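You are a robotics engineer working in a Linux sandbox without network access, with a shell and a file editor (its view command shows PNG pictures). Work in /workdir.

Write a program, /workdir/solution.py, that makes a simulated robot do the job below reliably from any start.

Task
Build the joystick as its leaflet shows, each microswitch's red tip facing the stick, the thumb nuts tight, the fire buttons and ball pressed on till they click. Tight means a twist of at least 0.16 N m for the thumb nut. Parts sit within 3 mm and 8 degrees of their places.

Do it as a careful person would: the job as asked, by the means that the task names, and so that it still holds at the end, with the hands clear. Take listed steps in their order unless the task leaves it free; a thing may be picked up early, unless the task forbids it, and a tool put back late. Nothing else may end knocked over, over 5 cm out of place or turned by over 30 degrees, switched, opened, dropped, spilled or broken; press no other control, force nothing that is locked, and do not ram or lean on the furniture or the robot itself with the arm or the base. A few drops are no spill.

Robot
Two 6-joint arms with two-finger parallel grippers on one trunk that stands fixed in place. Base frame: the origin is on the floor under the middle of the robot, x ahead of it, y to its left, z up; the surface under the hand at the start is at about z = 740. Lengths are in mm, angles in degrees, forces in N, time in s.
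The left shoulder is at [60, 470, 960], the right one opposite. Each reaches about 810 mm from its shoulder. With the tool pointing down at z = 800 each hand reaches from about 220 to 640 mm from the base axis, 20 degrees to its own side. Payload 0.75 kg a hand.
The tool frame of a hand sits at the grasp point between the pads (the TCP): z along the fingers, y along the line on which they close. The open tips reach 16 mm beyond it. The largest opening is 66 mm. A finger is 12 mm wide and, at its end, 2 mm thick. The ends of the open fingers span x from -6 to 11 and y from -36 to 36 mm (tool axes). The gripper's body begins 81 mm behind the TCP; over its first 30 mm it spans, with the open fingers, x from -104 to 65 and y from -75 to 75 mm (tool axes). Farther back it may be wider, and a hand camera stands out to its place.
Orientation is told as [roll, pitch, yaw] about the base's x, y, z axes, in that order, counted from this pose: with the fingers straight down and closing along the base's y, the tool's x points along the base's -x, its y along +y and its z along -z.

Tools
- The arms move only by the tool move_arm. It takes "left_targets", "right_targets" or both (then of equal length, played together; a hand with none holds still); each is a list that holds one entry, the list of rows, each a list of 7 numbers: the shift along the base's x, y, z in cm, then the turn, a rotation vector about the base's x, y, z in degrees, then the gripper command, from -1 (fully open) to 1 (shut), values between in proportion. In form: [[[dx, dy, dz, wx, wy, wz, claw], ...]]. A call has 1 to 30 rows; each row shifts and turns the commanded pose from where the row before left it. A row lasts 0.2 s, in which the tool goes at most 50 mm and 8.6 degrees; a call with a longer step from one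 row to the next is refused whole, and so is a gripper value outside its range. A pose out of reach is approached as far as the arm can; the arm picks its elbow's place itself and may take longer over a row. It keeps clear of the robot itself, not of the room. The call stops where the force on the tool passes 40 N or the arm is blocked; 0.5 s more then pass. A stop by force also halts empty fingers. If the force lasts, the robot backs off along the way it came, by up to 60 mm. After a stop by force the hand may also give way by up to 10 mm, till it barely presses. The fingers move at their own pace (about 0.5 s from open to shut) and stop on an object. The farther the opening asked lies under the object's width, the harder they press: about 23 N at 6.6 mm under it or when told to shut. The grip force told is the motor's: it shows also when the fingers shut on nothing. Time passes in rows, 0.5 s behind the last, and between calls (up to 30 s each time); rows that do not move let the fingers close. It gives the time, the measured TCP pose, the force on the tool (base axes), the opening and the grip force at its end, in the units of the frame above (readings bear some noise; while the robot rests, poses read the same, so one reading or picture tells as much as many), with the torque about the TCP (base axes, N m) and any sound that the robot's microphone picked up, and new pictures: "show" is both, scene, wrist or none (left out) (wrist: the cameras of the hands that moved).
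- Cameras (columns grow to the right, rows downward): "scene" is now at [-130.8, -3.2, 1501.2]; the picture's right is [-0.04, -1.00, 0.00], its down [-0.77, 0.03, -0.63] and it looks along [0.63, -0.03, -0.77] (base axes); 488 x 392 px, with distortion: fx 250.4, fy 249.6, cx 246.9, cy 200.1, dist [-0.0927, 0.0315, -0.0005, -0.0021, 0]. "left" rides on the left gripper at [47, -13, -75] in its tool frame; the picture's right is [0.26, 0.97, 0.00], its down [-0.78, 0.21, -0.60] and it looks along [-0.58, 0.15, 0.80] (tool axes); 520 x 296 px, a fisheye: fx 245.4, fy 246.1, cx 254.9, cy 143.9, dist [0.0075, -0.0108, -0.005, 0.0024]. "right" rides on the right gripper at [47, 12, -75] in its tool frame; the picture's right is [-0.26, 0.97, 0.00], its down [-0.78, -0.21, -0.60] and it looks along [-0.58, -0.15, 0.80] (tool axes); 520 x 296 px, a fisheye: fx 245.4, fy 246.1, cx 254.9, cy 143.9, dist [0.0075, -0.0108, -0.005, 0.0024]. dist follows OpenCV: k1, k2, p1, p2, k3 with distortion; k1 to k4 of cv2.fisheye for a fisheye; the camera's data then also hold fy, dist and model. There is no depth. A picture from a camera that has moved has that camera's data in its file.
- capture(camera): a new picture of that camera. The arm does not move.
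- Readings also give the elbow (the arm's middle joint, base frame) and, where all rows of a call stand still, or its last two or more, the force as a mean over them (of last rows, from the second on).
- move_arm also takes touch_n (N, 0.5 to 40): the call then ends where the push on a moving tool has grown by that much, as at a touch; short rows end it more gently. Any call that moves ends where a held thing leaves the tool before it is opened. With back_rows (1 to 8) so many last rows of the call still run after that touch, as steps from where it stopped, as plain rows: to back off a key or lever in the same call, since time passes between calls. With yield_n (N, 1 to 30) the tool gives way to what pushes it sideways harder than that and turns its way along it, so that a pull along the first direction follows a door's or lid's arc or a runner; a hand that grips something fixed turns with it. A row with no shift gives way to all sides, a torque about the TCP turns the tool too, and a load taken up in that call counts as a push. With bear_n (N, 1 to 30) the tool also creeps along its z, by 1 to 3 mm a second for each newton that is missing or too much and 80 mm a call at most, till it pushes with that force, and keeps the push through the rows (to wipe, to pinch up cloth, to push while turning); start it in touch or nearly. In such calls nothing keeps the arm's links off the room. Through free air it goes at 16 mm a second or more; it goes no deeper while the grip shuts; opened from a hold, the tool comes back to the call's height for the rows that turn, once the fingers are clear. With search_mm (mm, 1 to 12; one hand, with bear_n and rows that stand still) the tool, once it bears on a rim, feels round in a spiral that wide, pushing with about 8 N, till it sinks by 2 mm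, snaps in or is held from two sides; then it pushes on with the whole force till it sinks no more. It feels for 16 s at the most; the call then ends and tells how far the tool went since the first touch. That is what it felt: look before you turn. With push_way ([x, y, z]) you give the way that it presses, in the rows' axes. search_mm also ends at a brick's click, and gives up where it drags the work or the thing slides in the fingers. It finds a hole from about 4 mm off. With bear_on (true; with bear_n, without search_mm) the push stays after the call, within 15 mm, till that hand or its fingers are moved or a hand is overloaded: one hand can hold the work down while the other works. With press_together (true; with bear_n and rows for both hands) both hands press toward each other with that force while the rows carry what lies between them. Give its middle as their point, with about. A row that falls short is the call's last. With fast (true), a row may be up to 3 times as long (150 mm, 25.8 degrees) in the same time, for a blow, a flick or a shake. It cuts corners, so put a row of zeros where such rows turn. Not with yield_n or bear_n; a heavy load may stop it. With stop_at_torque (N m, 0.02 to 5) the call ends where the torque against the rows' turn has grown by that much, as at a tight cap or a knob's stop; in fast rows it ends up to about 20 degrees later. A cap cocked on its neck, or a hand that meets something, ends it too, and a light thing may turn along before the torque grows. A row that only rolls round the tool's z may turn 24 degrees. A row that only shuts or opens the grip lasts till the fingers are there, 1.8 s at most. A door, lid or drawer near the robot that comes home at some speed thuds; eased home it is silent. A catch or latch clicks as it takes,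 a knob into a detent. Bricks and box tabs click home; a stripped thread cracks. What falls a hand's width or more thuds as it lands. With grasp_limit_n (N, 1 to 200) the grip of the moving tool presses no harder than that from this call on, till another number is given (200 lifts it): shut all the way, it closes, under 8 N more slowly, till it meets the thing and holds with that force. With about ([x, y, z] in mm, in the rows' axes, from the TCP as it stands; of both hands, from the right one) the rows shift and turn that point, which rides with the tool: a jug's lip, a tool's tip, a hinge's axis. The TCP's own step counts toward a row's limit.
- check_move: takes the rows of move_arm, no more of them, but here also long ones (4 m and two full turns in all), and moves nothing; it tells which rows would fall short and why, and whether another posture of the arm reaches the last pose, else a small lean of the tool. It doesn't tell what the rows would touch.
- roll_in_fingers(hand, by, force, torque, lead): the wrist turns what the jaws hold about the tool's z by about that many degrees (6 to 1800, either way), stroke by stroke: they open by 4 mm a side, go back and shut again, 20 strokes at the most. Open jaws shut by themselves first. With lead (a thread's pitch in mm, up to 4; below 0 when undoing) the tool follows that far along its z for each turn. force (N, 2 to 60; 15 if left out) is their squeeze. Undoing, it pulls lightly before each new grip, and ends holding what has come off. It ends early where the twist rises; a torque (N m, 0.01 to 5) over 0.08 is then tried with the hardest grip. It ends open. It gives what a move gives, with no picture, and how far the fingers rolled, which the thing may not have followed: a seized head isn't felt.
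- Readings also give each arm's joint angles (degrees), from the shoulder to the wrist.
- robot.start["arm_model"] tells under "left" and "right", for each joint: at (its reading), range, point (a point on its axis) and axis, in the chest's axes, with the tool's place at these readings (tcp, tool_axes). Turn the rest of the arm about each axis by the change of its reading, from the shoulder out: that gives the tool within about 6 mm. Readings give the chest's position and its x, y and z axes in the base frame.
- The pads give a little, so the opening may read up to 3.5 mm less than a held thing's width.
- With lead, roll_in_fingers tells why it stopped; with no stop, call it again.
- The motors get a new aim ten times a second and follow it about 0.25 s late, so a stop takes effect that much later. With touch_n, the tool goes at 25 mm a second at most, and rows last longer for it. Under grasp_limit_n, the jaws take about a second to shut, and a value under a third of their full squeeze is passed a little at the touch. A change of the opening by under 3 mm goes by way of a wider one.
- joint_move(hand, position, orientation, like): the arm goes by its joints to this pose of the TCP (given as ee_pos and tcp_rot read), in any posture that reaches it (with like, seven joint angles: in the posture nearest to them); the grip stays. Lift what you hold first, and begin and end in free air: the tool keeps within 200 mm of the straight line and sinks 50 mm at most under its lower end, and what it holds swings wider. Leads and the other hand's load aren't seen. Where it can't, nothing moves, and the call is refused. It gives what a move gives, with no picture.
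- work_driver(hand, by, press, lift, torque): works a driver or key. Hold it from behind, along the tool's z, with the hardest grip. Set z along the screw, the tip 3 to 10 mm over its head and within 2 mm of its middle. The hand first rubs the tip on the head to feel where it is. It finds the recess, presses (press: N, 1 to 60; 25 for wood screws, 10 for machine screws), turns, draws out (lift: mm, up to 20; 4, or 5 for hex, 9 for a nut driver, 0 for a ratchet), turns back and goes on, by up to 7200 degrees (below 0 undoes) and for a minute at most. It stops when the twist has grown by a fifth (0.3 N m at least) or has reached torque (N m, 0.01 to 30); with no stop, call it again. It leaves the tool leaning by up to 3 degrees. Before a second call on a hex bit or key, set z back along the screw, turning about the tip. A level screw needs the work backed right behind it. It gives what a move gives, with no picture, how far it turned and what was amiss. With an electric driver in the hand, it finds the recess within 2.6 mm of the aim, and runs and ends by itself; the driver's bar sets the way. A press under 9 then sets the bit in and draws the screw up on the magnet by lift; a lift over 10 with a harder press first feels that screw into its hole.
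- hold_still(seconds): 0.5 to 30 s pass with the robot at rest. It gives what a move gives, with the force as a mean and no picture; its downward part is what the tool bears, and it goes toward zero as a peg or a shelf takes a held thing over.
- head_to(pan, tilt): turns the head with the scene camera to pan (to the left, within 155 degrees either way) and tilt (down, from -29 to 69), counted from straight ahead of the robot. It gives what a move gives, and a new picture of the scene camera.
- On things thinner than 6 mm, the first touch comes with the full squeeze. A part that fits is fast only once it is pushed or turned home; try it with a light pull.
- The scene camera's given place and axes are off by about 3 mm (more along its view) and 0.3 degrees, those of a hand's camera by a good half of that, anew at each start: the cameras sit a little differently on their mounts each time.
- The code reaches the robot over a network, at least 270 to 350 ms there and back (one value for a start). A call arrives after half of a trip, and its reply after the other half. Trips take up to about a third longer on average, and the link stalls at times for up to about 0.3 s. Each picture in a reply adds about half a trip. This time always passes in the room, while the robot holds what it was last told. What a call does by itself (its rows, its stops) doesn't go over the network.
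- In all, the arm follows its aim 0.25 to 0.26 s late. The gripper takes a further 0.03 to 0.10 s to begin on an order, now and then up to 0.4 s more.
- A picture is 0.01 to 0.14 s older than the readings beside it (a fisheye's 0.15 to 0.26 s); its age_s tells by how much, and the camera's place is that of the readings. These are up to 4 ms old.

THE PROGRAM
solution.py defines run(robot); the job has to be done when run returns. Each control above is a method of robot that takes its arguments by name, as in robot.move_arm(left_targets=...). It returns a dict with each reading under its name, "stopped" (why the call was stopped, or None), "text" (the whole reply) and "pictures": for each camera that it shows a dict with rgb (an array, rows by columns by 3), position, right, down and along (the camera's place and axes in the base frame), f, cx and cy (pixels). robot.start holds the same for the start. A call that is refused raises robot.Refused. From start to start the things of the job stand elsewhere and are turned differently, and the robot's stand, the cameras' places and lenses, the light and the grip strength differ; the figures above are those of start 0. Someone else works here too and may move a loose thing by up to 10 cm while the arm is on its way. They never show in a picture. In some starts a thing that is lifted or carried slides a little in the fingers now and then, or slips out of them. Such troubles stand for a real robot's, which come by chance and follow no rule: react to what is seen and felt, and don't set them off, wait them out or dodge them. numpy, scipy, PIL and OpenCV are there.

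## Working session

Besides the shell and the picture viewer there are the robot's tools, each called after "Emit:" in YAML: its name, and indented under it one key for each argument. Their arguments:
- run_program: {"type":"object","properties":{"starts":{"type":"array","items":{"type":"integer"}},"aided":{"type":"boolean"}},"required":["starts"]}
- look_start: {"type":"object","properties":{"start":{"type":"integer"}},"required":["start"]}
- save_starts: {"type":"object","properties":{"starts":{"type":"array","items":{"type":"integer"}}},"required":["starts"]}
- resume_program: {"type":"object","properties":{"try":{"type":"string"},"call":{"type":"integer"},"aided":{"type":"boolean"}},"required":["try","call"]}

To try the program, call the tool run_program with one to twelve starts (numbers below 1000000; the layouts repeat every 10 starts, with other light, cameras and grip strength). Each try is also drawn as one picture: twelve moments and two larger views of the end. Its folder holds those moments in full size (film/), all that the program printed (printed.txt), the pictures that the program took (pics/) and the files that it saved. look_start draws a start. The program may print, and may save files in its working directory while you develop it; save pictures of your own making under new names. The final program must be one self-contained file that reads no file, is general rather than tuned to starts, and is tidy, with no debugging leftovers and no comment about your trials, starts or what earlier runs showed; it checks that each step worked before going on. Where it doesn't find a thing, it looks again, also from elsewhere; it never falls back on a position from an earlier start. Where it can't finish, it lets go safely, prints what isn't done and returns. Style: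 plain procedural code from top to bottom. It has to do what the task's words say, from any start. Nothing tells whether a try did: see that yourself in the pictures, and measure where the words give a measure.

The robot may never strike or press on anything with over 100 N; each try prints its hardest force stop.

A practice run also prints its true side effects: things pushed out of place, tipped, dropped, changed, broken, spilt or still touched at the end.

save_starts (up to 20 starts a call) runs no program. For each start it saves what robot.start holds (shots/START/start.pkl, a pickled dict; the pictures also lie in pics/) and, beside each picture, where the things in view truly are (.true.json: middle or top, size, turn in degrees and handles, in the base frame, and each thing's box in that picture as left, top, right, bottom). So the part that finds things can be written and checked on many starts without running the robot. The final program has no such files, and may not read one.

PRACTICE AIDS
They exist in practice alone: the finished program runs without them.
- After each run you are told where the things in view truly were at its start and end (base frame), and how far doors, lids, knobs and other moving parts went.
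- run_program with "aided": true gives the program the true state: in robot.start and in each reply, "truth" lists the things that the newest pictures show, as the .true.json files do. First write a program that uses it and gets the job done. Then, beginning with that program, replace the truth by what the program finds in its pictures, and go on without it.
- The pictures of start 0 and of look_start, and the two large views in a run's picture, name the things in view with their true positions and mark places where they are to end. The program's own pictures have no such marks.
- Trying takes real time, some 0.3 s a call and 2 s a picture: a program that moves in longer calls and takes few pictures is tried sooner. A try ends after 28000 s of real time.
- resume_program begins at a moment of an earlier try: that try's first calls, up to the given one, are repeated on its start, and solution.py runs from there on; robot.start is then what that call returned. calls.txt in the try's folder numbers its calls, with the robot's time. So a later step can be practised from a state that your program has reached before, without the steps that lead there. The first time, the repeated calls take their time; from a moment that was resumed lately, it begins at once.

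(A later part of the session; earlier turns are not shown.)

```bash
cd /workdir; cat src/a_pose.py src/b_arm.py
```

```text
"""Builds the joystick of the leaflet. Lengths are in mm, angles in degrees, poses 4 x 4 in the base frame."""
import itertools

import cv2
import numpy as np
from scipy.optimize import least_squares
from scipy.spatial.transform import Rotation

TABLE = 740.0
HANDS = ("left", "right")
OTHER = dict(left="right", right="left")
UP = np.array([0.0, 0.0, 1.0])


class Trouble(Exception):
    """A step did not work."""


# ------------------------------------------------------------------------------------------ poses

def frame(shift=(0, 0, 0), turn=(0, 0, 0)):
    """The pose of a shift and a rotation vector."""
    T = np.eye(4)
    T[:3, :3] = cv2.Rodrigues(np.radians(np.array(turn, float)))[0]
    T[:3, 3] = shift
    return T


def flat(x, y, z=0.0, yaw=0.0):
    return frame((x, y, z), (0, 0, yaw))


def inv(T):
    out = np.eye(4)
    out[:3, :3] = T[:3, :3].T
    out[:3, 3] = -T[:3, :3].T @ T[:3, 3]
    return out


def apply(T, points):
    return np.asarray(points, float) @ T[:3, :3].T + T[:3, 3]


def turn_of(T):
    return Rotation.from_matrix(T[:3, :3]).as_rotvec(degrees=True)


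def six(T):
    return np.r_[T[:3, 3], turn_of(T)]


def yaw_of(T):
    return np.degrees(np.arctan2(T[1, 0], T[0, 0]))


def tilt_of(T):
    return np.degrees(np.arccos(np.clip(T[2, 2], -1, 1)))


def raised(T, height):
    return flat(0, 0, height) @ T


def wrap(angle):
    return (angle + 180) % 360 - 180


def norm(v):
    return float(np.linalg.norm(v))


def unit(v):
    return v / (np.linalg.norm(v, axis=-1, keepdims=True) + 1e-12)


# ------------------------------------------------------------------------------------------- arms
# An arm's six angles: heading, pitch of the upper arm, elbow bend, forearm roll, wrist bend, tool roll.

FRICTION = np.array([0.15, 1.3, 0.45, 0.14, 0.24, 0.19])   # how far a joint trails its command
SOFTNESS = np.array([0.3, 0.3, 0.15, 0.55, 0.55, 0.55])    # how far it gives way, degrees per N m
FINGERS_DOWN = np.diag([-1.0, 1.0, -1.0, 1.0])
TIP = (4.2, 0.0, 16.5)   # the middle between the fingertips, in the tool frame
arms = {}
now = {}


def spin(axis, angle):
    """Rotation matrices about one of the axes, for an array of angles."""
    c, s = np.cos(np.radians(angle)), np.sin(np.radians(angle))
    i, j = (axis + 1) % 3, (axis + 2) % 3
    R = np.zeros(np.shape(angle) + (3, 3))
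    R[..., axis, axis], R[..., i, i], R[..., j, j], R[..., i, j], R[..., j, i] = 1, c, c, -s, s
    return R


def links(hand, q):
    """Elbow, wrist and tool pose at joint angles q (one set or many)."""
    arm, q = arms[hand], np.asarray(q, float)
    upper = spin(2, q[..., 0]) @ spin(1, q[..., 1])
    fore = upper @ spin(1, q[..., 2])
    R = fore @ spin(0, q[..., 3]) @ spin(1, q[..., 4]) @ spin(0, q[..., 5]) @ spin(1, 90.0)
    elbow = arm["shoulder"] + arm["lengths"][0] * upper[..., 0]
    wrist = elbow + arm["lengths"][1] * fore[..., 0]
    T = np.zeros(q.shape[:-1] + (4, 4))
    T[..., :3, :3], T[..., :3, 3], T[..., 3, 3] = R, wrist + arm["lengths"][2] * R[..., 2], 1
    return elbow, wrist, T


def forward(hand, q):
    return links(hand, q)[2]


def solve(hand, T):
    """Joint angles for tool poses; the elbow's bend is negative where the arm is too short."""
    a, b, c = arms[hand]["lengths"]
    v = T[..., :3, 3] - c * T[..., :3, 2] - arms[hand]["shoulder"]
    span = np.linalg.norm(v, axis=-1)
    bend = np.arccos(np.clip((span**2 - a * a - b * b) / (2 * a * b), -1, 1))
    heading = np.degrees(np.arctan2(v[..., 1], v[..., 0]))
    pitch = np.degrees(-np.arcsin(v[..., 2] / span) - np.arctan2(b * np.sin(bend), a + b * np.cos(bend)))
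    bend = np.degrees(bend)
    M = np.swapaxes(spin(2, heading) @ spin(1, pitch + bend), -1, -2) @ T[..., :3, :3] @ spin(1, -90.0)
    wrist = np.degrees([np.arctan2(M[..., 1, 0], -M[..., 2, 0]), np.arccos(np.clip(M[..., 0, 0], -1, 1)),
                        np.arctan2(M[..., 0, 1], M[..., 0, 2])])
    return np.stack([heading, pitch, bend - np.maximum(span - a - b, 0), *wrist], -1)


def jacobian(hand, q, point=(0, 0, 0)):
    """Shift of a point that rides with the tool, and turn of the tool, per degree of each joint."""
    T = forward(hand, q + np.vstack([np.zeros(6), 0.01 * np.eye(6)]))
    return np.array([np.r_[apply(M, point) - apply(T[0], point), turn_of(M @ inv(T[0]))] for M in T[1:]]).T / 0.01


def read_pose(hand):
    T = frame(now["reply"][hand + "_ee_pos"])
    T[:3, :3] = Rotation.from_euler("xyz", now["reply"][hand + "_tcp_rot"], degrees=True).as_matrix()
    return T @ FINGERS_DOWN


def read_joints(hand):
    return solve(hand, read_pose(hand))


def joints(hand):
    """The true joint angles: the motors' readings plus their calibrated offsets."""
    return read_joints(hand) + arms[hand]["offset"]


def tool(hand):
    return forward(hand, joints(hand))


def opening(hand):
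    return now["reply"][hand + "_gripper_width"]


def set_up_arm(hand):
    start = now["robot"].start
    model = start["arm_model"][hand]
    point = np.array(model["point"] + [model["tcp"]])[[1, 3, 5, 7]]
    arms[hand] = arm = dict(shoulder=point[0] + np.round(start["chest position"], -1), side=np.sign(point[0, 1]),
                            lengths=np.linalg.norm(np.diff(point, axis=0), axis=1), offset=np.zeros(6), claw=-1.0, held=None)
    arm["causes"] = np.r_[5, 5, 0, 0, 2, FRICTION, np.zeros(6)]
    arm["doubt"] = np.diag(np.r_[np.zeros(6), 25, 25, 1, 1, 4, np.square(0.3 * FRICTION), np.full(6, 0.04)])
    lose_command(hand)
    limits = np.delete(np.array(model["range"]), 2, 0)
    zero = (arm["command"] - np.delete(model["at"], 2)) * [0, 1, 1, 0, 1, 0]
    arm["low"], arm["high"] = limits[:, 0] + zero, limits[:, 1] + zero
    arm["low"][2], arm["low"][4] = 12, 8


def slack(hand, q):
    """How many degrees true joint angles keep from the nearest limit."""
    arm = arms[hand]
    reading = q - arm["offset"]
    return np.minimum(reading - arm["low"], arm["high"] - reading).min(-1)


def call(name, **arguments):
    try:
        reply = getattr(now["robot"], name)(**arguments)
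    except now["robot"].Refused as refusal:
        raise Trouble(f"the robot refused a call: {refusal}") from None
    now["reply"] = {**now["reply"], **reply}
    now["clicks"] += any(sound in str(reply.get("heard")) for sound in ("click", "snap"))
    return now["reply"]


def drive(hand, commands, pace=1.0, **options):
    """Play commanded joint angles, in rows short enough for the arm. Tells whether they all ran."""
    arm = arms[hand]
    rows = []
    for q in np.clip(commands, arm["low"] - 3, arm["high"] - 0.2):
        longest = [12, 12, np.clip((min(q[2], arm["command"][2]) - 25) / 4, 1.5, 12), 12, 12, 12]
        for count in range(1 + int(np.abs((q - arm["command"]) / longest).max()), 400):
            T = forward(hand, np.linspace(arm["command"], q, count + 1))
            shift = np.diff(T[:, :3, 3], axis=0)
            turn = Rotation.from_matrix(T[1:, :3, :3] @ np.swapaxes(T[:-1, :3, :3], 1, 2)).as_rotvec(degrees=True)
            if np.linalg.norm(shift, axis=1).max() < 40 * pace and np.linalg.norm(turn, axis=1).max() < 8.4:
                break
        rows += np.c_[shift / 10, turn, np.full(count, arm["claw"])].tolist()
        arm["command"] = q
    for first in range(0, len(rows), 30):
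        reply = call("move_arm", **{hand + "_targets": [rows[first:first + 30]]}, **options)
        if reply["stopped"] or "out of reach" in reply["text"]:
            lose_command(hand)
            return False
    return True


def lag_terms(hand, q, way):
    """How far each joint trails its command per unit of each cause: weights on the links, friction, drift."""
    here, there = (np.c_[elbow[:, 2], wrist[:, 2], 100 * T[:, 2, :3]] for elbow, wrist, T in (links(hand, [q]), links(hand, q + np.eye(6))))
    return np.c_[0.057 * SOFTNESS[:, None] * (there - here), np.diag(way), np.eye(6)]


def learn_lag(hand, way, travelled):
    """After a move through free air, refine the causes of lag and the commanded pose, as a Kalman filter does."""
    arm, q = arms[hand], read_joints(hand)
    per_offset = np.linalg.inv(jacobian(hand, q))
    per_offset[:, 3:] = per_offset[:, 3:] @ read_pose(hand)[:3, :3]
    H = np.c_[-per_offset, lag_terms(hand, q, way)]
    P = arm["doubt"] + np.diag(np.r_[np.zeros(17), 0.002 + 0.01 * np.minimum(travelled, 3)])
    gain = P @ H.T @ np.linalg.inv(H @ P @ H.T + np.diag(np.where(way, 0.1, 3 * FRICTION) ** 2))
    change = gain @ (arm["command"] - q - H[:, 6:] @ arm["causes"])
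    arm["command"] = arm["command"] + per_offset @ change[:6]
    arm["causes"], arm["doubt"] = arm["causes"] + change[6:], P - gain @ H @ P


def lose_command(hand):
    """The robot has set its commanded pose anew, to about where the tool is."""
    arms[hand]["command"] = read_joints(hand)
    arms[hand]["doubt"] += np.diag(np.r_[[64] * 3, [1] * 3, np.zeros(17)])


def step_to(hand, path, free=True, **options):
    """Go through true joint angles, each joint led by its lag."""
    arm = arms[hand]
    path = np.vstack([read_joints(hand), np.atleast_2d(path) - arm["offset"]])
    way, commands = np.zeros(6), []
    for before, q in zip(path, path[1:]):
        turns = np.where(np.abs(q - before) > 0.02, np.sign(q - before), way)
        led = [before] * bool(turns[1] != way[1] and np.abs(q - before).max() > 0.6)
        led += list(np.linspace(before, q, 2 + int(abs(q[2] - before[2]) / 15))[1:])
        commands += [angles + lag_terms(hand, angles, turns) @ arm["causes"] for angles in led]
        way = turns
    if not drive(hand, commands + commands[-1:], **options):
        return False
    if free:
        learn_lag(hand, way, np.ptp(path, axis=0))
    return True


def glide(hand, goal, **options):
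    """Go to a tool pose along a straight line."""
    start = tool(hand)
    change = six(inv(start) @ goal)
    count = 1 + int(norm(change[:3]) / 15)
    path = solve(hand, np.array([start @ frame(*np.split(change * k / count, 2)) for k in range(1, count + 1)]))
    path[:, 2] = np.maximum(path[:, 2], 8)
    return step_to(hand, path, **options)


def settle(hand, goal, within=0.6, point=TIP, tries=4):
    """Bring a point that rides with the tool to its place in the goal pose; the wrist makes the small amends."""
    for _ in range(tries):
        q = joints(hand)
        T = forward(hand, q)
        error = np.r_[apply(goal, point) - apply(T, point), turn_of(goal @ inv(T))]
        if norm(error[:2]) < within and abs(error[2]) < 0.4 + within and norm(error[3:]) < 0.6 + within:
            return True
        wanted = solve(hand, goal) - q
        free = np.abs(wanted) > [0.3, 0, 0.4, 0, 0, 0]
        free[1] = free[2] or abs(error[2]) > 0.7
        weight = np.array([1, 1, 1, 0.2, 0.2, 1])
        change = np.zeros(6)
        change[free] = np.linalg.lstsq(jacobian(hand, q, point)[:, free] * weight[:, None], error * weight, rcond=None)[0]
        step_to(hand, q + (wanted if np.abs(wanted).max() > 2 else change))
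    return False


def claw_for(width):
    return float(np.clip(1 - width / 33, -1, 1))


def set_fingers(hand, width):
    """Open or shut the fingers, with the arm at ease."""
    if arms[hand]["held"]:
        step_to(hand, joints(hand), free=False)
    arms[hand]["claw"] = claw_for(width)
    drive(hand, [arms[hand]["command"]])
```

```bash
cd /workdir; cat src/c_edge.py src/d_things.py
```

```text
# ------------------------------------------------------------------------- cameras and edge fitting

TABLE_COLOUR = (135, 155, 168)
BLACK, DARK, GREY, CREAM = (52, 50, 52), (15, 15, 15), (85, 82, 83), (205, 195, 175)
STEEL, SHINY, PLATE, BRASS = (170, 170, 170), (141, 140, 139), (125, 122, 128), (150, 140, 90)
RED, ORANGE, YELLOW, WOOD, BLUE = (200, 50, 45), (225, 110, 45), (220, 180, 35), (175, 135, 80), (50, 90, 160)


def project(pic, points):
    """Pixels of points in the base frame."""
    x, y, z = np.moveaxis(apply(inv(pic["pose"]), points), -1, 0)
    k = pic["dist"]
    if pic["model"] == "fisheye":
        r = np.hypot(x, y) + 1e-9
        t = np.minimum(np.arctan2(r, z), 1.5)
        s = t * (1 + k[0] * t**2 + k[1] * t**4 + k[2] * t**6 + k[3] * t**8) / r
        u, v = s * x, s * y
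    else:
        x, y = x / np.maximum(z, 1), y / np.maximum(z, 1)
        r2 = x * x + y * y
        s = 1 + k[0] * r2 + k[1] * r2**2 + k[4] * r2**3
        u = s * x + 2 * k[2] * x * y + k[3] * (r2 + 2 * x * x)
        v = s * y + k[2] * (r2 + 2 * y * y) + 2 * k[3] * x * y
    return np.stack([pic["f"] * u + pic["cx"], pic["fy"] * v + pic["cy"]], -1)


def rays(pic, pixels):
    """Directions, in the base frame, of the rays through pixels."""
    K = np.array([[pic["f"], 0, pic["cx"]], [0, pic["fy"], pic["cy"]], [0, 0, 1]])
    undistort = cv2.fisheye.undistortPoints if pic["model"] == "fisheye" else cv2.undistortPoints
    plane = undistort(np.array(pixels, float).reshape(-1, 1, 2), K, np.array(pic["dist"], float)).reshape(-1, 2)
    return unit(np.c_[plane, np.ones(len(plane))]) @ pic["pose"][:3, :3].T


def sample(image, pixels):
    pixels = pixels.astype(np.float32)
    return cv2.remap(image, pixels[..., 0], pixels[..., 1], cv2.INTER_LINEAR)


def block(x, y, half_x, half_y, z0, z1, colour, hole=None, corner=0.5, weight=1.0):
    return dict(form="block", at=np.array([x, y]), half=np.array([half_x, half_y]), z=(z0, z1),
                colour=colour, hole=hole, corner=corner, weight=weight)


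def rod(x, y, radius, z0, z1, colour, hole=None, weight=1.0):
    return dict(form="rod", at=np.array([x, y]), half=radius, z=(z0, z1), colour=colour, hole=hole, weight=weight)


def globe(radius, top, colour):
    return dict(rod(0, 0, radius, 0, top, colour), form="globe", middle=np.array([0, 0, top - radius]))


def crossing(offset, way, radius):
    """Where rays enter and leave a circle or a sphere about the origin."""
    a, b = (way * way).sum(1) + 1e-12, way @ offset
    disc = b * b - a * (offset @ offset - radius * radius)
    root = np.sqrt(np.maximum(disc, 0))
    return np.where(disc > 0, (-b - root) / a, np.inf), np.where(disc > 0, (-b + root) / a, -np.inf)


def side_span(solid, half, eye, way):
    """Where rays enter and leave a solid, its top and bottom left aside."""
    if solid["form"] == "globe":
        return crossing(eye - solid["middle"], way, half)
    offset = eye[:2] - solid["at"]
    if solid["form"] == "rod":
        return crossing(offset, way[:, :2], half)
    t0, t1 = (-np.array(half) - offset) / way[:, :2], (np.array(half) - offset) / way[:, :2]
    return np.minimum(t0, t1).max(1), np.maximum(t0, t1).min(1)


def cast(pic, bodies, pixels):
    """Range and rough colour that a list of (solids, pose) would show at pixels."""
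    ways = rays(pic, pixels)
    depth, colour = np.full(len(ways), np.inf), np.tile(np.array(TABLE_COLOUR, float), (len(ways), 1))
    for solids, T in bodies:
        eye, way = apply(inv(T), pic["pose"][:3, 3]), ways @ T[:3, :3] + 1e-12
        for s in solids:
            za, zb = (s["z"][0] - eye[2]) / way[:, 2], (s["z"][1] - eye[2]) / way[:, 2]
            face = np.minimum(za, zb)
            t0, t1 = side_span(s, s["half"], eye, way)
            t0, t1 = np.maximum(t0, face), np.minimum(t1, np.maximum(za, zb))
            if s["hole"] is not None:
                h0, h1 = side_span(s, s["hole"], eye, way)
                t0 = np.where((h0 < t0) & (t0 < h1), h1, t0)
            hit = (t0 < t1) & (t0 > 0) & (t0 < depth)
            depth[hit] = t0[hit]
            colour[hit] = np.where(t0[hit] == face[hit], 1.0, 0.8 if s["form"] == "globe" else 0.5)[:, None] * s["colour"]
    return depth, colour


def segment(a, b, step):
    a, b = np.array(a, float), np.array(b, float)
    count = max(1, int(norm(b - a) / step))
    return a + (b - a) * ((np.arange(count) + 0.5) / count)[:, None], np.tile(unit(b - a), (count, 1))


def circle(middle, radius, step, u=(1, 0, 0), v=(0, 1, 0)):
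    a = np.linspace(0, 2 * np.pi, max(8, int(6.3 * radius / step)), endpoint=False)[:, None]
    return middle + radius * (np.cos(a) * u + np.sin(a) * v), np.cos(a) * v - np.sin(a) * u


def edges_of(solid, eye, step):
    """Runs of points and directions along the edges of a solid, as seen from eye."""
    (x, y), (z0, z1), size = solid["at"], solid["z"], solid["half"]
    if solid["form"] == "globe":
        to_eye = eye - solid["middle"]
        part, u = (size / norm(to_eye)) ** 2, unit(np.cross(to_eye, (1, 0.3, 0)))
        return [circle(solid["middle"] + part * to_eye, size * np.sqrt(1 - part), step, u, unit(np.cross(to_eye, u)))]
    runs = []
    for half in [size] if solid["hole"] is None else [size, solid["hole"]]:
        for z in (z1, z0) if z1 - z0 > 1.5 else (z1,):
            if solid["form"] == "rod":
                runs.append(circle((x, y, z), half, step))
                continue
            (hx, hy), c = half, solid["corner"]
            for k in (-1, 1):
                runs.append(segment((x - hx + c, y + k * hy, z), (x + hx - c, y + k * hy, z), step))
                runs.append(segment((x + k * hx, y - hy + c, z), (x + k * hx, y + hy - c, z), step))
    if solid["form"] == "rod":
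        dx, dy = eye[:2] - (x, y)
        angles = np.arctan2(dy, dx) + np.arccos(min(1.0, size / (np.hypot(dx, dy) + 1e-9))) * np.array([-1, 1])
        sides = size * np.c_[np.cos(angles), np.sin(angles)]
    else:
        sides = size * np.array([(1, 1), (1, -1), (-1, 1), (-1, -1)]) if solid["corner"] < 1 else []
    if z1 - z0 >= 3:
        runs += [segment((x + dx, y + dy, z0 + 0.7), (x + dx, y + dy, z1 - 0.7), step) for dx, dy in sides]
    return runs


def normals(pic, points, ways):
    return unit(project(pic, points + 0.1 * ways) - project(pic, points))[:, ::-1] * (1, -1)


def visible_edges(pic, solids, T, others, step):
    """Edge points that a picture should show, with their weight, normal and expected change of colour."""
    eye = pic["pose"][:3, 3]
    runs = [(p, d, np.full(len(p), s["weight"])) for s in solids if s["weight"] for p, d in edges_of(s, apply(inv(T), eye), step)]
    points, ways, weight = (np.concatenate(column) for column in zip(*runs))
    keep = sample(pic["free"], project(pic, apply(T, points))[None])[0] == 255
    if keep.sum() < 8:
        return None
    points, ways, weight, X = points[keep], ways[keep], weight[keep], apply(T, points[keep])
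    uv, across = project(pic, X), normals(pic, X, ways @ T[:3, :3].T)
    depth, colour = cast(pic, [(solids, T), *others], np.vstack([uv + k * across for k in (-0.2, 0.2, -1.6, 1.6)]))
    depth, colour = depth.reshape(4, -1), colour.reshape(4, -1, 3)
    change, away = colour[1] - colour[0], np.linalg.norm(X - eye, axis=1)
    contrast = np.linalg.norm(change, axis=1)
    grazing = (ways[:, 2] != 0) * 3.0
    seen = (np.abs(depth[:2] - away).min(0) < 0.012 * away + grazing) & (contrast > 25)
    crowded = np.linalg.norm(colour[3] - colour[2] - change, axis=1) > 0.35 * contrast
    shiny = (colour[:2] == SHINY).all(2).any(0) & (colour[:2].mean(2).min(0) > 75)
    shiny |= np.isclose(unit(colour[:2]) @ unit(np.array(BRASS)), 1).any(0)
    if seen.sum() < 8:
        return None
    return points[seen], (weight * np.where(crowded, 0.25, 1.0))[seen], across[seen], unit(change[seen]), shiny[seen]


def contrasts(steps, change, shiny):
    """How well steps of colour match the expected change; on shiny metal any step does."""
    return np.where(shiny[:, None], np.linalg.norm(steps, axis=2), np.einsum("nsc,nc->ns", steps, change))


def find_edges(pic, uv, across, change, shiny, reach):
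    """How far along its normal each expected edge truly lies (pixels), and how strong it is."""
    s = np.arange(-reach - 1, reach + 1.01, 0.5)
    profile = sample(pic["smooth"], uv[:, None] + across[:, None] * s[None, :, None])
    slope = contrasts(profile[:, 2:] - profile[:, :-2], change, shiny)
    peak = (slope[:, 1:-1] >= slope[:, :-2]) & (slope[:, 1:-1] >= slope[:, 2:])
    score = peak * np.sqrt(np.maximum(slope[:, 1:-1], 0)) * np.exp(-0.5 * (s[2:-2] / (0.8 * reach)) ** 2)
    i, n = score.argmax(1) + 1, np.arange(len(uv))
    a, b, c = slope[n, i - 1], slope[n, i], slope[n, i + 1]
    return s[i + 1] + 0.25 * np.clip((a - c) / np.minimum(a - 2 * b + c, -1e-6), -1, 1), np.where(score.max(1) > 0, b, 0)


def fit(pic, solids, guess, doubt, reaches=(8, 5, 3, 2, 2), others=(), pivot=(0, 0, 0)):
    """Refine a pose by the edges in a picture. Doubt is how far the guess may be off, in its own axes about the pivot.

    Gives the pose, the share of the expected edges that were found, and the information that they carry."""
    T, hinge = guess, frame(pivot)
    step = max(1.0, max(np.max(s["half"]) for s in solids) / 40)
    for reach in reaches:
        edges = visible_edges(pic, solids, T, others, step)
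        if edges is None:
            return guess, 0.0, np.zeros((6, 6))
        points, weight, across, change, shiny = edges
        uv = project(pic, apply(T, points))
        shift, strength = find_edges(pic, uv, across, change, shiny, reach)
        nudged = [apply(T @ hinge @ frame(e[:3], e[3:]), points - pivot) for e in 0.05 * np.eye(6)]
        J = ((project(pic, np.array(nudged)) - uv) * across).sum(2).T / 0.05
        off, stiff, x = six(inv(guess @ hinge) @ T @ hinge), np.diag(1 / np.square(doubt)), np.zeros(6)
        trust = weight * np.clip((strength - 3) / 12, 0, 1) / max(0.6, 0.2 * reach) ** 2
        for scale in np.geomspace(reach, max(0.6, 0.18 * reach), 6):
            weighted = J.T * trust / (1 + ((shift - J @ x) / scale) ** 2) ** 2
            x = np.linalg.solve(weighted @ J + stiff, weighted @ shift - stiff @ off)
        T = T @ hinge @ frame(x[:3], x[3:]) @ inv(hinge)
    return T, (weight * (strength > 5) * (np.abs(shift - J @ x) < 0.9)).sum() / weight.sum(), weighted @ J


# ---------------------------------------------------------------------------- the joystick's parts

STICK = -18.0   # the stick's place along the case, whose x axis points to the buttons' end
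GATE_HEIGHT = 18.0   # the gate plate lies this high on the rest, which is described in the plate's frame
SHAFT_ON_REST = flat(0, 40, -10)


def case_solids():
    solids = [block(0, 0, 92, 55, 3, 40, BLACK, hole=(89.1, 52.1), corner=7), block(0, 0, 87, 50, 7.5, 8.5, SHINY, corner=3),
              block(0, 0, 89.2, 52.2, 4, 5, (26, 25, 26), weight=0), rod(STICK, 0, 13.25, 8.5, 13.2, CREAM, hole=10.6)]
    for quarter in range(4):
        (x, y, _), *pins = apply(flat(STICK, 0, 0, 90 * quarter), [(21.15, 6, 0), (15.5, -5, 0), (25.5, 17, 0)])
        solids.append(block(x, y, *np.roll((7.25, 14), quarter), 8.5, 20.1, CREAM))
        solids += [rod(x, y, 1.1, 20.1, 25.5, STEEL, weight=0.5) for x, y, _ in pins]
    for end in (-1, 1):
        solids += [rod(STICK + 46 * end, 0, 4.35, 8.5, 31, CREAM), rod(STICK + 46 * end, 0, 2.1, 31, 38.8, STEEL, weight=0.5),
                   rod(79 * end, 0, 5.1, 8.5, 40, BLACK), rod(79 * end, 0, 2.5, 40, 51.2, STEEL, weight=0.5)]
    return solids


SOLIDS = dict(
    case=case_solids(),
    bush=[rod(0, 0, 10, 1, 11.5, BLUE, hole=4.55)],
    switch=[block(0, 0, 8.05, 14.05, 0, 10.05, GREY, corner=1.2), rod(-5, -11, 1.45, 9.1, 10.12, DARK), rod(5, 11, 1.45, 9.1, 10.12, DARK),
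            block(-5.2, -6, 1.8, 1.8, 9.1, 10.12, RED), block(-9, -6, 1, 2.2, 3, 7, RED),
            block(-3.5, 18, 0.8, 4, 4.7, 5.3, BRASS, weight=0.3), block(3.5, 18, 0.8, 4, 4.7, 5.3, BRASS, weight=0.3)],
    shaft=[rod(0, 0, 4.1, 0, 11, SHINY, weight=0.3), rod(0, 0, 9, 11, 18, CREAM), rod(0, 0, 4.1, 18, 68, SHINY), rod(0, 0, 3.2, 68, 80, SHINY)],
    gate=[block(0, 0, 54.6, 15.2, 0, 6, YELLOW, hole=(6.6, 6.6), corner=3), rod(-46, 0, 2.75, 5, 6.02, DARK), rod(46, 0, 2.75, 5, 6.02, DARK)],
    rest=[block(0, 20, 62, 40, -18, -10, WOOD), rod(0, 40, 9, -10, 0.5, WOOD, weight=0),
          block(-35, 0, 4, 17, -10, 0, WOOD, weight=0), block(35, 0, 4, 17, -10, 0, WOOD, weight=0)],
    cover=[block(18, 0, 92.2, 55.1, 0, 4.3, PLATE, corner=7), rod(0, 0, 21.8, 4.3, 14, BLACK, hole=8.85),
           rod(-61, 0, 3.3, 3, 4.32, DARK, weight=0.3), rod(97, 0, 3.3, 3, 4.32, DARK, weight=0.3),
           rod(62, -27, 17, 3, 4.32, BLACK, hole=12.2), rod(62, 27, 17, 3, 4.32, BLACK, hole=12.2)],
    nut=[rod(0, 0, 7, 0, 4.2, BRASS, weight=0), rod(0, 0, 11.7, 4.2, 14.9, BRASS, hole=2.8)],
    button=[rod(0, 0, 11.4, 0, 17.5, ORANGE), rod(0, 0, 14.6, 17.5, 21.7, ORANGE), rod(0, 0, 10.55, 21.7, 28.8, ORANGE)],
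    washer=[rod(0, 0, 18, 0, 2.3, CREAM, hole=4.75), rod(0, 0, 8.8, 2.3, 11.3, CREAM, hole=4.75)],
    ball=[globe(16.9, 32, RED)],
)
ROUND = ("bush", "shaft", "nut", "button", "washer", "ball")

# The leaflet's steps. Turns are those that a part may have on its seat. Heights count from the seat: the part comes
# in at clear, meets what guides it at entry, is in below home, and is lowered to release. The fingers then open by gap.
ANY_TURN = range(0, 360, 15)
STEPS = {kind: dict(zip(("seats", "turns", "clear", "entry", "home", "release", "gap"), step)) for kind, step in dict(
    bush=([flat(STICK, 0, 8.5, 29)], range(0, 360, 90), 22, 4.7, 4.0, 3.2, 12),
    switch=([flat(STICK, 0, 0, 90 * k) @ flat(20.5, 6, 20.1) for k in range(4)], (0,), 20, 5.2, 2.0, 0, 3.2),
    shaft=([flat(STICK, 0, 9)], ANY_TURN, 30, 11.5, 3.0, 0, 14),
    gate=([flat(STICK, 0, 31)], (0, 180), 66, 7.8, 3.2, 1.5, 8),
    cover=([flat(STICK, 0, 40)], (0,), 57, 11.2, 3.0, 0, 14),
    nut=([flat(-79, 0, 44), flat(79, 0, 44)], ANY_TURN, 22, 7.2, 6.3, 5, 18),
    button=([flat(44, -27, 26.5), flat(44, 27, 26.5)], ANY_TURN, 30, 17.5, 12, 0, 16),
    washer=([flat(STICK, 0, 54)], ANY_TURN, 47, 35, 4.0, 0, 16),
    ball=([flat(STICK, 0, 77)], ANY_TURN, 24, 12, 10, 0, 18),
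).items()}


def moved(solids, T):
    """Solids as seen from a frame in which they stand at T, a pose turned by quarters."""
    out = [dict(s, at=apply(T, (*s["at"], 0))[:2], z=tuple(np.add(s["z"], T[2, 3]))) for s in solids]
    for s in out:
        if s["form"] == "block" and abs(T[0, 0]) < 0.5:
            s["half"] = s["half"][::-1]
        if s["form"] == "globe":
            s["middle"] = apply(T, s["middle"])
    return out


def hull_points(solids):
    """Points all over the outside of solids."""
    points = []
    for s in solids:
        for z in np.linspace(*s["z"], 7 if s["form"] == "globe" else 2 + int(np.ptp(s["z"]) / 20)):
            if s["form"] == "block":
                points += [(*(s["at"] + s["half"] * (u, v)), z) for u in np.linspace(-1, 1, 2 + int(s["half"][0] / 8))
                           for v in np.linspace(-1, 1, 2 + int(s["half"][1] / 8))]
            else:
                radius = s["half"] if s["form"] == "rod" else np.sqrt(max(1, s["half"] ** 2 - (z - s["middle"][2]) ** 2))
                points += list(circle((*s["at"], z), radius, 5)[0])
    return np.array(points)


HULL = {kind: hull_points(solids) for kind, solids in SOLIDS.items()}


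def distance(solids, points):
    """Roughly how far points lie outside of solids."""
    x, y, z = np.moveaxis(points, -1, 0)
    nearest = np.full(x.shape, np.inf)
    for s in solids:
        dx, dy = np.abs(x - s["at"][0]), np.abs(y - s["at"][1])
        if s["form"] == "block":
            side = np.maximum(dx - s["half"][0], dy - s["half"][1])
            hole = -np.inf if s["hole"] is None else np.minimum(s["hole"][0] - dx, s["hole"][1] - dy)
        else:
            side = np.hypot(dx, dy) - s["half"]
            hole = -np.inf if s["hole"] is None else s["hole"] - s["half"] - side
        nearest = np.minimum(nearest, np.maximum(np.maximum(side, hole), np.maximum(s["z"][0] - z, z - s["z"][1])))
    return nearest
```

```bash
cd /workdir; cat src/e_sight.py src/f_room.py
```

```text
# --------------------------------------------------------------------------------- finding things

# A finger's outline in the tool frame, y counted from its inner face: back edge, tip, far edge.
FINGER_EDGES = [((14.5, 15.5, -15.5), (8.6, 3.1, 13.9)), ((7.6, 0, 15.85), (0.8, -0.1, 15.65)), ((-2.2, 0.15, 13.4), (-19.3, 4.9, -34.4))]


def finger_points(width, side):
    """Points on the outside of a finger's blade, of its knuckle and of its root."""
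    blade = [(x, y, 16 - d) for d in (0, 4, 9, 16, 25, 35, 45, 55, 68)
             for x, y in ((9.5 + 0.2 * d, 0), (8.1 + 0.2 * d, 2 + 0.43 * d), (-1.1 - 0.27 * d, 0), (-1.1 - 0.3 * d, 2 + 0.3 * d))]
    knuckle = [(x, y, z) for x, z in ((17, -36), (25, -41), (28.5, -50), (27, -60), (10, -60)) for y in (1, 14, 28)]
    root = [(x, y, z) for x, z in ((27, -56), (28, -75), (5, -75), (-20, -60)) for y in (0, 14, 33)]
    return [(np.array(piece, float) + (0, width / 2, 0)) * (1, side, 1) for piece in (blade, knuckle, root)]


def develop(camera):
    """The newest picture of a camera, with its true pose and a mask of what the fingers leave free."""
    pic = dict(now["reply"]["pictures"][camera])
    u, _, v = np.linalg.svd(np.array([pic["right"], pic["down"], pic["along"]], float).T)
    pic["pose"] = frame(pic["position"])
    pic["pose"][:3, :3] = u @ v
    pic["smooth"] = cv2.GaussianBlur(pic["rgb"].astype(np.float32), (0, 0), 0.6)
    free = np.full(pic["rgb"].shape[:2], 255, np.uint8)
    if camera in HANDS:
        mount = arms[camera].setdefault("mount", inv(read_pose(camera)) @ pic["pose"])
        pic["pose"], pic["width"], pic["joints"] = tool(camera) @ mount, opening(camera), read_joints(camera)
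        rows, columns = np.indices(free.shape)
        free[np.hypot(columns - pic["cx"], rows - pic["cy"]) > 250] = 0
        for piece in finger_points(pic["width"], -1) + finger_points(pic["width"], 1):
            cv2.fillConvexPoly(free, cv2.convexHull(project(pic, apply(tool(camera), piece)).round().astype(np.int32)), 0)
    pic["free"] = cv2.erode(free, np.ones((5, 5), np.uint8), borderValue=0)
    return pic


def snap(hand):
    """Let the hand come to rest and take a picture with its camera."""
    call("move_arm", **{hand + "_targets": [[[0, 0, 0, 0, 0, 0, arms[hand]["claw"]]]]}, show="wrist")
    return develop(hand)


def fit_mount(hand, pics):
    """Correct the camera's place on the hand by where the fingers' edges show."""
    points, ways = (np.concatenate(column) for column in zip(*[segment(a, b, 2.0) for a, b in FINGER_EDGES]))
    shift = np.zeros(3)
    for reach in (14, 10, 6, 3, 2, 2):
        rows = []
        for pic in pics:
            T = pic["pose"] @ inv(arms[hand]["mount"])
            for side in (-1, 1):
                X = apply(T, (points + (0, pic["width"] / 2, 0)) * (1, side, 1) - shift)
                uv, across = project(pic, X), normals(pic, X, ways * (-side, -1, -side) @ T[:3, :3].T)
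                off, strength = find_edges(pic, uv, across, np.full(X.shape, 0.577), np.zeros(len(X), bool), reach)
                J = np.array([((project(pic, X - 0.05 * axis) - uv) * across).sum(1) / 0.05 for axis in T[:3, :3].T]).T
                rows.append(np.c_[J, off][(strength > 25) & (uv[:, 1] < 290)])
        rows = np.vstack(rows)
        shift += least_squares(lambda x: np.r_[rows[:, :3] @ x - rows[:, 3], 0.3 * (shift + x)], np.zeros(3),
                               loss="cauchy", f_scale=max(0.5, reach / 5)).x
    arms[hand]["mount"] = frame(shift) @ arms[hand]["mount"]


def top_view(pic, corner, size, cell):
    """A picture laid flat on the table, with masks of what differs from the bare table in brightness, redness or blueness."""
    X, Y = np.indices(np.round(np.array(size) / cell).astype(int)) * cell + np.reshape(corner, (2, 1, 1))
    uv = project(pic, np.stack([X, Y, np.full(X.shape, TABLE + 6)], -1))
    seen = sample(pic["free"], uv) == 255
    if seen.sum() < 100:
        raise Trouble("the place is out of sight")
    r, g, b = np.moveaxis(np.log(sample(pic["smooth"], uv) + 10), -1, 0)
    tone = np.stack([(r + g + b) / 3, r - g, b - g], -1)
    tone -= np.median(tone[seen & (b - r >= np.percentile((b - r)[seen], 60))], 0)
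    box = (int(60 / cell) | 1,) * 2
    for limit in (0.3, 0.2):
        bare = (seen & (np.hypot(tone[..., 1], tone[..., 2]) < 0.045) & (np.abs(tone[..., 0]) < limit)).astype(np.float32)
        tone -= cv2.blur(cv2.blur(tone * bare[..., None], box), box) / (cv2.blur(cv2.blur(bare, box), box)[..., None] + 0.02)
    light, red, blue = np.moveaxis(cv2.GaussianBlur(tone, (0, 0), 1.2 / cell), -1, 0)
    masks = dict(any=np.hypot(np.hypot(red, blue) / 0.065, light / np.where(light > 0, 0.2, 0.5)) > 1,
                 dark=(light < -0.45) & (np.hypot(red, blue) < 0.25), vivid=np.hypot(red, blue) > 0.22, yellow=blue + red < -0.5)
    return dict(corner=np.array(corner), cell=cell, seen=seen, tone=tone, masks={name: m & seen for name, m in masks.items()})


def blobs_in(view, hidden=np.False_):
    """The patches of a top view, each with its place, direction and looks."""
    blobs = []
    for mask in (mask & ~hidden for mask in view["masks"].values()):
        contours, nesting = cv2.findContours(mask.astype(np.uint8), cv2.RETR_CCOMP, cv2.CHAIN_APPROX_NONE)
        for i, contour in enumerate(contours):
            if nesting[0, i, 3] >= 0 or not 100 < cv2.contourArea(contour) * view["cell"] ** 2 < 50000:
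                continue
            tone = view["tone"][cv2.drawContours(np.zeros(mask.shape, np.uint8), [contour], 0, 1, -1) > 0]
            strength = np.linalg.norm(tone * (0.5, 1, 1), axis=1)
            at, sides, angle = cv2.minAreaRect((contour[:, 0, ::-1] * view["cell"] + view["corner"]).astype(np.float32))
            looks = np.r_[np.log(np.sort(sides)[::-1] + view["cell"]), np.median(tone[strength >= np.median(strength)], 0)]
            blobs.append(dict(at=np.array(at), yaw=angle + 90 * (sides[1] > sides[0]), looks=looks))
    return blobs


# Length, width, brightness, redness and blueness of each thing in a top view (of the cover: its boss), and how much they vary.
LOOKS = dict(
    case=((198, 124, -0.9, 0.08, -0.04), (0.07, 0.1, 0.25, 0.08, 0.08)),
    cover=((51, 44, -0.95, 0.1, -0.05), (0.14, 0.11, 0.3, 0.06, 0.06)),
    gate=((110, 34, -0.15, 0.28, -1.15), (0.12, 0.3, 0.4, 0.15, 0.25)),
    bush=((28, 24, -0.62, -0.24, 0.33), (0.25, 0.25, 0.3, 0.1, 0.11)),
    switch=((35, 22, -0.58, 0.08, -0.02), (0.15, 0.18, 0.18, 0.05, 0.05)),
    nut=((34, 29, -0.2, 0.16, -0.31), (0.2, 0.15, 0.3, 0.06, 0.09)),
    button=((52, 38, -0.35, 0.62, -0.5), (0.25, 0.2, 0.3, 0.13, 0.16)),
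    washer=((39, 38, 0.13, 0.12, -0.11), (0.11, 0.11, 0.13, 0.05, 0.06)),
    ball=((50, 43, -0.62, 1.15, -0.07), (0.2, 0.15, 0.25, 0.25, 0.12)),
)


def unlikeness(kind, blob):
    usual, spread = LOOKS[kind]
    terms = np.square((blob["looks"] - np.r_[np.log(usual[:2]), usual[2:]]) / spread)
    return float(terms[:2].sum() if kind == "case" and is_built("cover") else terms.sum())


def slide(pic, solids, guess, radius, others):
    """Shift a guess sideways to where its edges match the picture best. Gives the match and the pose."""
    size = max(np.max(s["half"]) for s in solids)
    edges = visible_edges(pic, solids, guess, others, max(1.5, size / 16))
    if edges is None:
        return -1.0, guess
    points, weight, across, change, shiny = edges
    middle, eye = apply(guess, points.mean(0)), pic["pose"][:3, 3]
    reach = radius * pic["f"] / norm(middle - eye)
    shifts = np.mgrid[-reach:reach:1.5, -reach:reach:1.5].reshape(2, -1).T
    shifts = shifts[np.linalg.norm(shifts, axis=1) < reach]
    uv = project(pic, apply(guess, points))[:, None] + shifts
    soft = cv2.GaussianBlur(pic["smooth"], (0, 0), 0.8 if size < 30 else 1.4)
    slope = contrasts(sample(soft, uv + across[:, None]) - sample(soft, uv - across[:, None]), change, shiny)
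    votes = np.tanh(slope / np.where(shiny[:, None], 50, 25)) * (sample(pic["free"], uv) == 255)
    match = weight @ votes / (weight.sum() + 10) - 0.08 * (np.linalg.norm(shifts, axis=1) / reach) ** 2
    way = rays(pic, project(pic, middle) + shifts[match.argmax()])[0]
    return match.max(), frame(eye + way * (middle[2] - eye[2]) / way[2] - middle) @ guess


def locate(pic, solids, guesses, radius, doubt, others=()):
    """Like fit, for a thing that lies within a radius of one of several guesses."""
    ranked = sorted((slide(pic, solids, T, radius, others) for T in guesses), key=lambda found: -found[0])
    return max((fit(pic, solids, T, doubt, (7, 5, 3, 2, 2), others) for _, T in ranked[:3]), key=lambda found: found[1])


# ------------------------------------------------------------------------- the table and moving over it

AREA = ((215.0, -620.0), (520.0, 1240.0))   # corner and size of the part of the table that is searched
KEEP_OUT = [block(40, 0, 145, 700, TABLE, 828, DARK), block(840, 0, 100, 900, TABLE, 1100, DARK)]   # the robot's stand, the leaflets
LOW_THINGS, TALL_THINGS = 34.0, 90.0
known = {}       # poses of the case and of the parts rest
built = []       # kinds and seats of the parts that are in the case
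sightings = []   # views of the large things, for calibrating the joints


def is_built(kind):
    return any(kind == other for other, _ in built)


def assembly():
    """The solids of the case and of what is built into it, as far as they can show."""
    solids = SOLIDS["case"] + [s for kind, seat in built for s in moved(SOLIDS[kind], seat)]
    return [s for s in solids if s["z"][1] > 39 or not is_built("cover")]


def bodies(without=None):
    """Solids and poses of everything whose place is known."""
    things = []
    if "case" in known and without != "case":
        things += [("case", known["case"])] + [(kind, known["case"] @ seat) for kind, seat in built]
    if "rest" in known:
        on_rest = [("gate", known["rest"]), ("shaft", known["rest"] @ SHAFT_ON_REST)]
        things += [("rest", known["rest"])] + [(kind, T) for kind, T in on_rest if kind != without and not now[kind + " taken"]]
    return [(SOLIDS[kind], T) for kind, T in things]


def silhouette(pic, view, points):
    """The cells of a top view that a thing with these outer points covers."""
    eye = pic["pose"][:3, 3]
    shadow = eye[:2] + (points[:, :2] - eye[:2]) * (TABLE + 6 - eye[2]) / (points[:, 2:] - eye[2])
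    outline = cv2.convexHull(((shadow - view["corner"]) / view["cell"])[:, ::-1].round().astype(np.int32))
    return cv2.fillConvexPoly(np.zeros(view["seen"].shape, np.uint8), outline, 1)


def map_room():
    now["room"] = np.minimum(cv2.distanceTransform((~now["clutter"]).astype(np.uint8), cv2.DIST_L2, 5), 500) * now["view"]["cell"]


def covered(points, margin):
    """The cells of the head camera's map that lie within a margin of a thing."""
    size = 2 * int(margin / now["view"]["cell"]) + 1
    return cv2.dilate(silhouette(now["scene"], now["view"], points), np.ones((size, size), np.uint8)) > 0


def explain(points):
    """Take a thing off the map of the clutter, with the slivers that it leaves there."""
    near = covered(points, 10)
    count, patches = cv2.connectedComponents(now["clutter"].astype(np.uint8))
    inside, whole = (np.bincount(cells, minlength=count) for cells in (patches[near], patches.ravel()))
    now["clutter"] &= ~(near | (inside > 0.6 * whole)[patches] & covered(points, 24))
    map_room()


def room_at(points, without=None):
    """How far points are from everything but the table top."""
    view = now["view"]
    cells = np.clip(((points[..., :2] - view["corner"]) / view["cell"]).round().astype(int), 0, np.array(view["seen"].shape) - 1)
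    top = TABLE + (LOW_THINGS if len(known) == 2 else TALL_THINGS)
    room = np.minimum(np.maximum(now["room"][cells[..., 0], cells[..., 1]], points[..., 2] - top), distance(KEEP_OUT, points))
    for solids, T in bodies(without):
        near = (np.abs(points - T[:3, 3]) < 150).all(-1)
        room[near] = np.minimum(room[near], distance(solids, apply(inv(T), points[near])))
    return room


def hand_points(width):
    """Points all over a hand whose fingers are that far apart: first those of the blades, then those of the bulky rest."""
    blade = [(x, y, TIP[2] - d) for d in (0, 2, 4, 7, 10, 14, 19, 25, 32, 39, 46)
             for x in np.linspace(-1.1 - 0.3 * d, 9 + 0.2 * d, 5 if d < 20 else 4) for y in (0, 2 + 0.43 * d)]
    blades = np.vstack([(np.array(blade) + (0, width / 2, 0)) * (1, side, 1) for side in (-1, 1)])
    rail = [(x, y, z) for x, z in ((-36, -81), (0, -78), (34, -81), (34, -115), (-36, -115)) for y in np.linspace(-77, 77, 9)]
    cameras = [(x, y, z) for x, z in ((40, -62), (66, -70), (66, -100), (-60, -98), (-82, -98), (-108, -98), (-118, -140))
               for y in (-30, -10, 10, 30)]
    return blades, np.vstack([*finger_points(width, -1)[1:], *finger_points(width, 1)[1:], rail, cameras])


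def spread(poses, points):
    return np.einsum("...ij,nj->...ni", poses[..., :3, :3], points) + poses[..., None, :3, 3]


def posture_cost(hand, q):
    """What speaks against a posture: a stretched elbow, a straight wrist, a joint near its limit."""
    cost = (np.maximum(45 - q[..., 2], 0) / 12) ** 2 + (np.maximum(30 - q[..., 4], 0) / 9) ** 2
    cost += np.maximum(np.abs(q[..., 3]) - 60, 0) / 40 + np.maximum(np.abs(q[..., 5]) - 150, 0) / 15
    return np.where(slack(hand, q) > 4, cost, np.inf)


def pose_costs(hand, poses, width, wanted, least, without=None, extra=0.0):
    """The cost of each tool pose, by posture and by the room that the fingers have; the bulky parts need more."""
    cost = posture_cost(hand, solve(hand, poses)) + extra
    cost[cost > np.sort(cost, axis=None)[:700][-1]] = np.inf
    usable = np.isfinite(cost)
    blades, bulk = (spread(poses[usable], points) for points in hand_points(width))
    room = room_at(blades, without).min(-1, initial=np.inf)
    bulk_room = np.minimum(room_at(bulk, without), bulk[..., 2] - TABLE).min(-1, initial=np.inf)
    cost[usable] += np.where((room < least) | (bulk_room < 3), np.inf,
                             3 * np.maximum((wanted - room) / (wanted - least), 0) ** 2 + (np.maximum(14 - bulk_room, 0) / 6) ** 2)
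    return cost


def lifted(hand, q, height):
    """Joint angles for the same pose higher up, and nearer to the shoulder if need be."""
    T = raised(forward(hand, q), height)
    for _ in range(40):
        if solve(hand, T)[2] > min(q[2], 35) - 3:
            break
        T[:2, 3] += 3 * unit(arms[hand]["shoulder"] - T[:3, 3])[:2]
    return solve(hand, T)


def route(hand, goal, margin):
    """Joint angles that lead to a goal, rising over what is in the way."""
    start, held = joints(hand), arms[hand]["held"]
    points = np.vstack([*hand_points(opening(hand)), *([apply(held["pose"], HULL[held["kind"]])] if held else [])])
    lowest = [spread(forward(hand, q), points)[:, 2].min() for q in (start, goal)]
    for level in np.arange(TABLE + 45, TABLE + 260, 15):
        ups = [[lifted(hand, q, h) for h in np.linspace(0, max(level - low, 0), 2 + int(max(level - low, 0) / 30))]
               for q, low in zip((start, goal), lowest)]
        X = spread(forward(hand, np.linspace(ups[0][-1], ups[1][-1], 30)), points)
        if np.minimum(room_at(X, held and held["kind"]), X[..., 2] - TABLE - 15).min() > margin:
            break
    return ups[0][1:] + ups[1][::-1]


def travel(hand, goal, margin=18.0):
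    """Go to true joint angles. An arm that is stopped tries once more, higher and slower."""
    if not (step_to(hand, route(hand, goal, margin), pace=0.6 if arms[hand]["held"] else 1.0)
            or step_to(hand, route(hand, goal, margin + 15), pace=0.25)):
        raise Trouble(f"the {hand} arm was stopped on its way")


def parking(hand):
    return solve(hand, flat(270, 490 * arms[hand]["side"], 930) @ FINGERS_DOWN)


def park(hand):
    if np.abs(joints(hand) - parking(hand)).max() > 9:
        travel(hand, parking(hand))


def read_table():
    """Map the table by the newest picture of the head camera. What is not where it was is no longer known."""
    now["scene"] = develop("scene")
    now["view"] = view = top_view(now["scene"], *AREA, 2.0)
    now["clutter"] = view["masks"]["any"].copy()
    for kind, T in list(known.items()):
        if now["clutter"][covered(apply(T, HULL[kind]), 0)].mean() < 0.65:
            del known[kind]
    now["blobs"] = blobs_in(view)
    if "case" in known:
        now["blobs"] += blobs_in(view, covered(apply(known["case"], HULL["case"]), 6))
    for solids, T in bodies() + [(KEEP_OUT[:1], np.eye(4))]:
        explain(apply(T, hull_points(solids)))


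def survey():
    """Take both hands out of the view and map the table."""
    for hand in HANDS:
        park(hand)
    call("capture", camera="scene")
    read_table()


def look_at(hand, point, far=1.0, heading=None):
    """Put the hand's camera where it sees a point steeply from above, between the fingers, and take a picture."""
    out = unit((np.array(point) - arms[hand]["shoulder"]) * (1, 1, 0))
    poses = np.array([frame(point, lean * np.cross(out, UP)) @ flat(0, 0, 0, yaw) @ FINGERS_DOWN @ frame(-far * np.array(spot))
                      for lean in (0, 12, 24, 36) for yaw in range(0, 360, 15) for spot in ((-35, 0, 95), (-85, 0, 100))])
    sight = unit(point - (poses @ arms[hand]["mount"])[:, :3, 3])
    cost = pose_costs(hand, poses, 66, 45, 20) + (np.degrees(np.arccos(-sight[:, 2])) / 25) ** 2
    cost += np.abs(solve(hand, poses) - joints(hand)).max(1) / 120
    if heading is not None:
        cost += np.abs(wrap(np.degrees(np.arctan2(-poses[:, 1, 0], -poses[:, 0, 0])) - heading)) / 10
    if not np.isfinite(cost.min()):
        raise Trouble("a place cannot be looked at")
    arms[hand]["claw"] = arms[hand]["claw"] if arms[hand]["held"] else -1.0
    travel(hand, solve(hand, poses[cost.argmin()]))
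    return snap(hand)


def calibrate():
    """Find the joints' offsets that make all sightings of a thing agree, with the thing level at its height."""
    marks = list(dict.fromkeys(s["mark"] for s in sightings))

    def seen_at(s, offsets):
        return forward(s["hand"], s["joints"] + offsets[HANDS.index(s["hand"])]) @ arms[s["hand"]]["mount"] @ s["seen"]

    def misfit(x):
        offsets, places = x[:12].reshape(2, 6), x[12:].reshape(-1, 3)
        rows = [x[:12] / np.tile([1.5, 2, 2, 2, 2, 4], 2)]
        for s in sightings:
            px, py, yaw = places[marks.index(s["mark"])]
            rows.append(s["weights"] @ six(inv(seen_at(s, offsets)) @ flat(px, py, s["height"], yaw)))
        return np.concatenate(rows)

    offsets = [arms[hand]["offset"] for hand in HANDS]
    first = [seen_at(next(s for s in sightings if s["mark"] == mark), offsets) for mark in marks]
    x = least_squares(misfit, np.concatenate(offsets + [(*T[:2, 3], yaw_of(T)) for T in first]), loss="soft_l1", f_scale=2, max_nfev=30).x
    for hand, offset in zip(HANDS, x[:12].reshape(2, 6)):
        arms[hand]["offset"] = offset
    return seen_at(sightings[-1], x[:12].reshape(2, 6))


def add_sighting(hand, pic, T, information, mark, height=TABLE):
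    """Calibrate with one more view of a thing, and give its pose as it then appears."""
    scatter = np.linalg.inv(information / 9 + 1e-3 * np.eye(6)) + np.diag(np.square([0.7, 0.7, 0.7, 0.15, 0.15, 0.15]))
    sightings.append(dict(hand=hand, joints=pic["joints"], seen=inv(pic["pose"]) @ T, mark=mark, height=height,
                          weights=np.linalg.cholesky(np.linalg.inv(scatter)).T))
    return calibrate()
```

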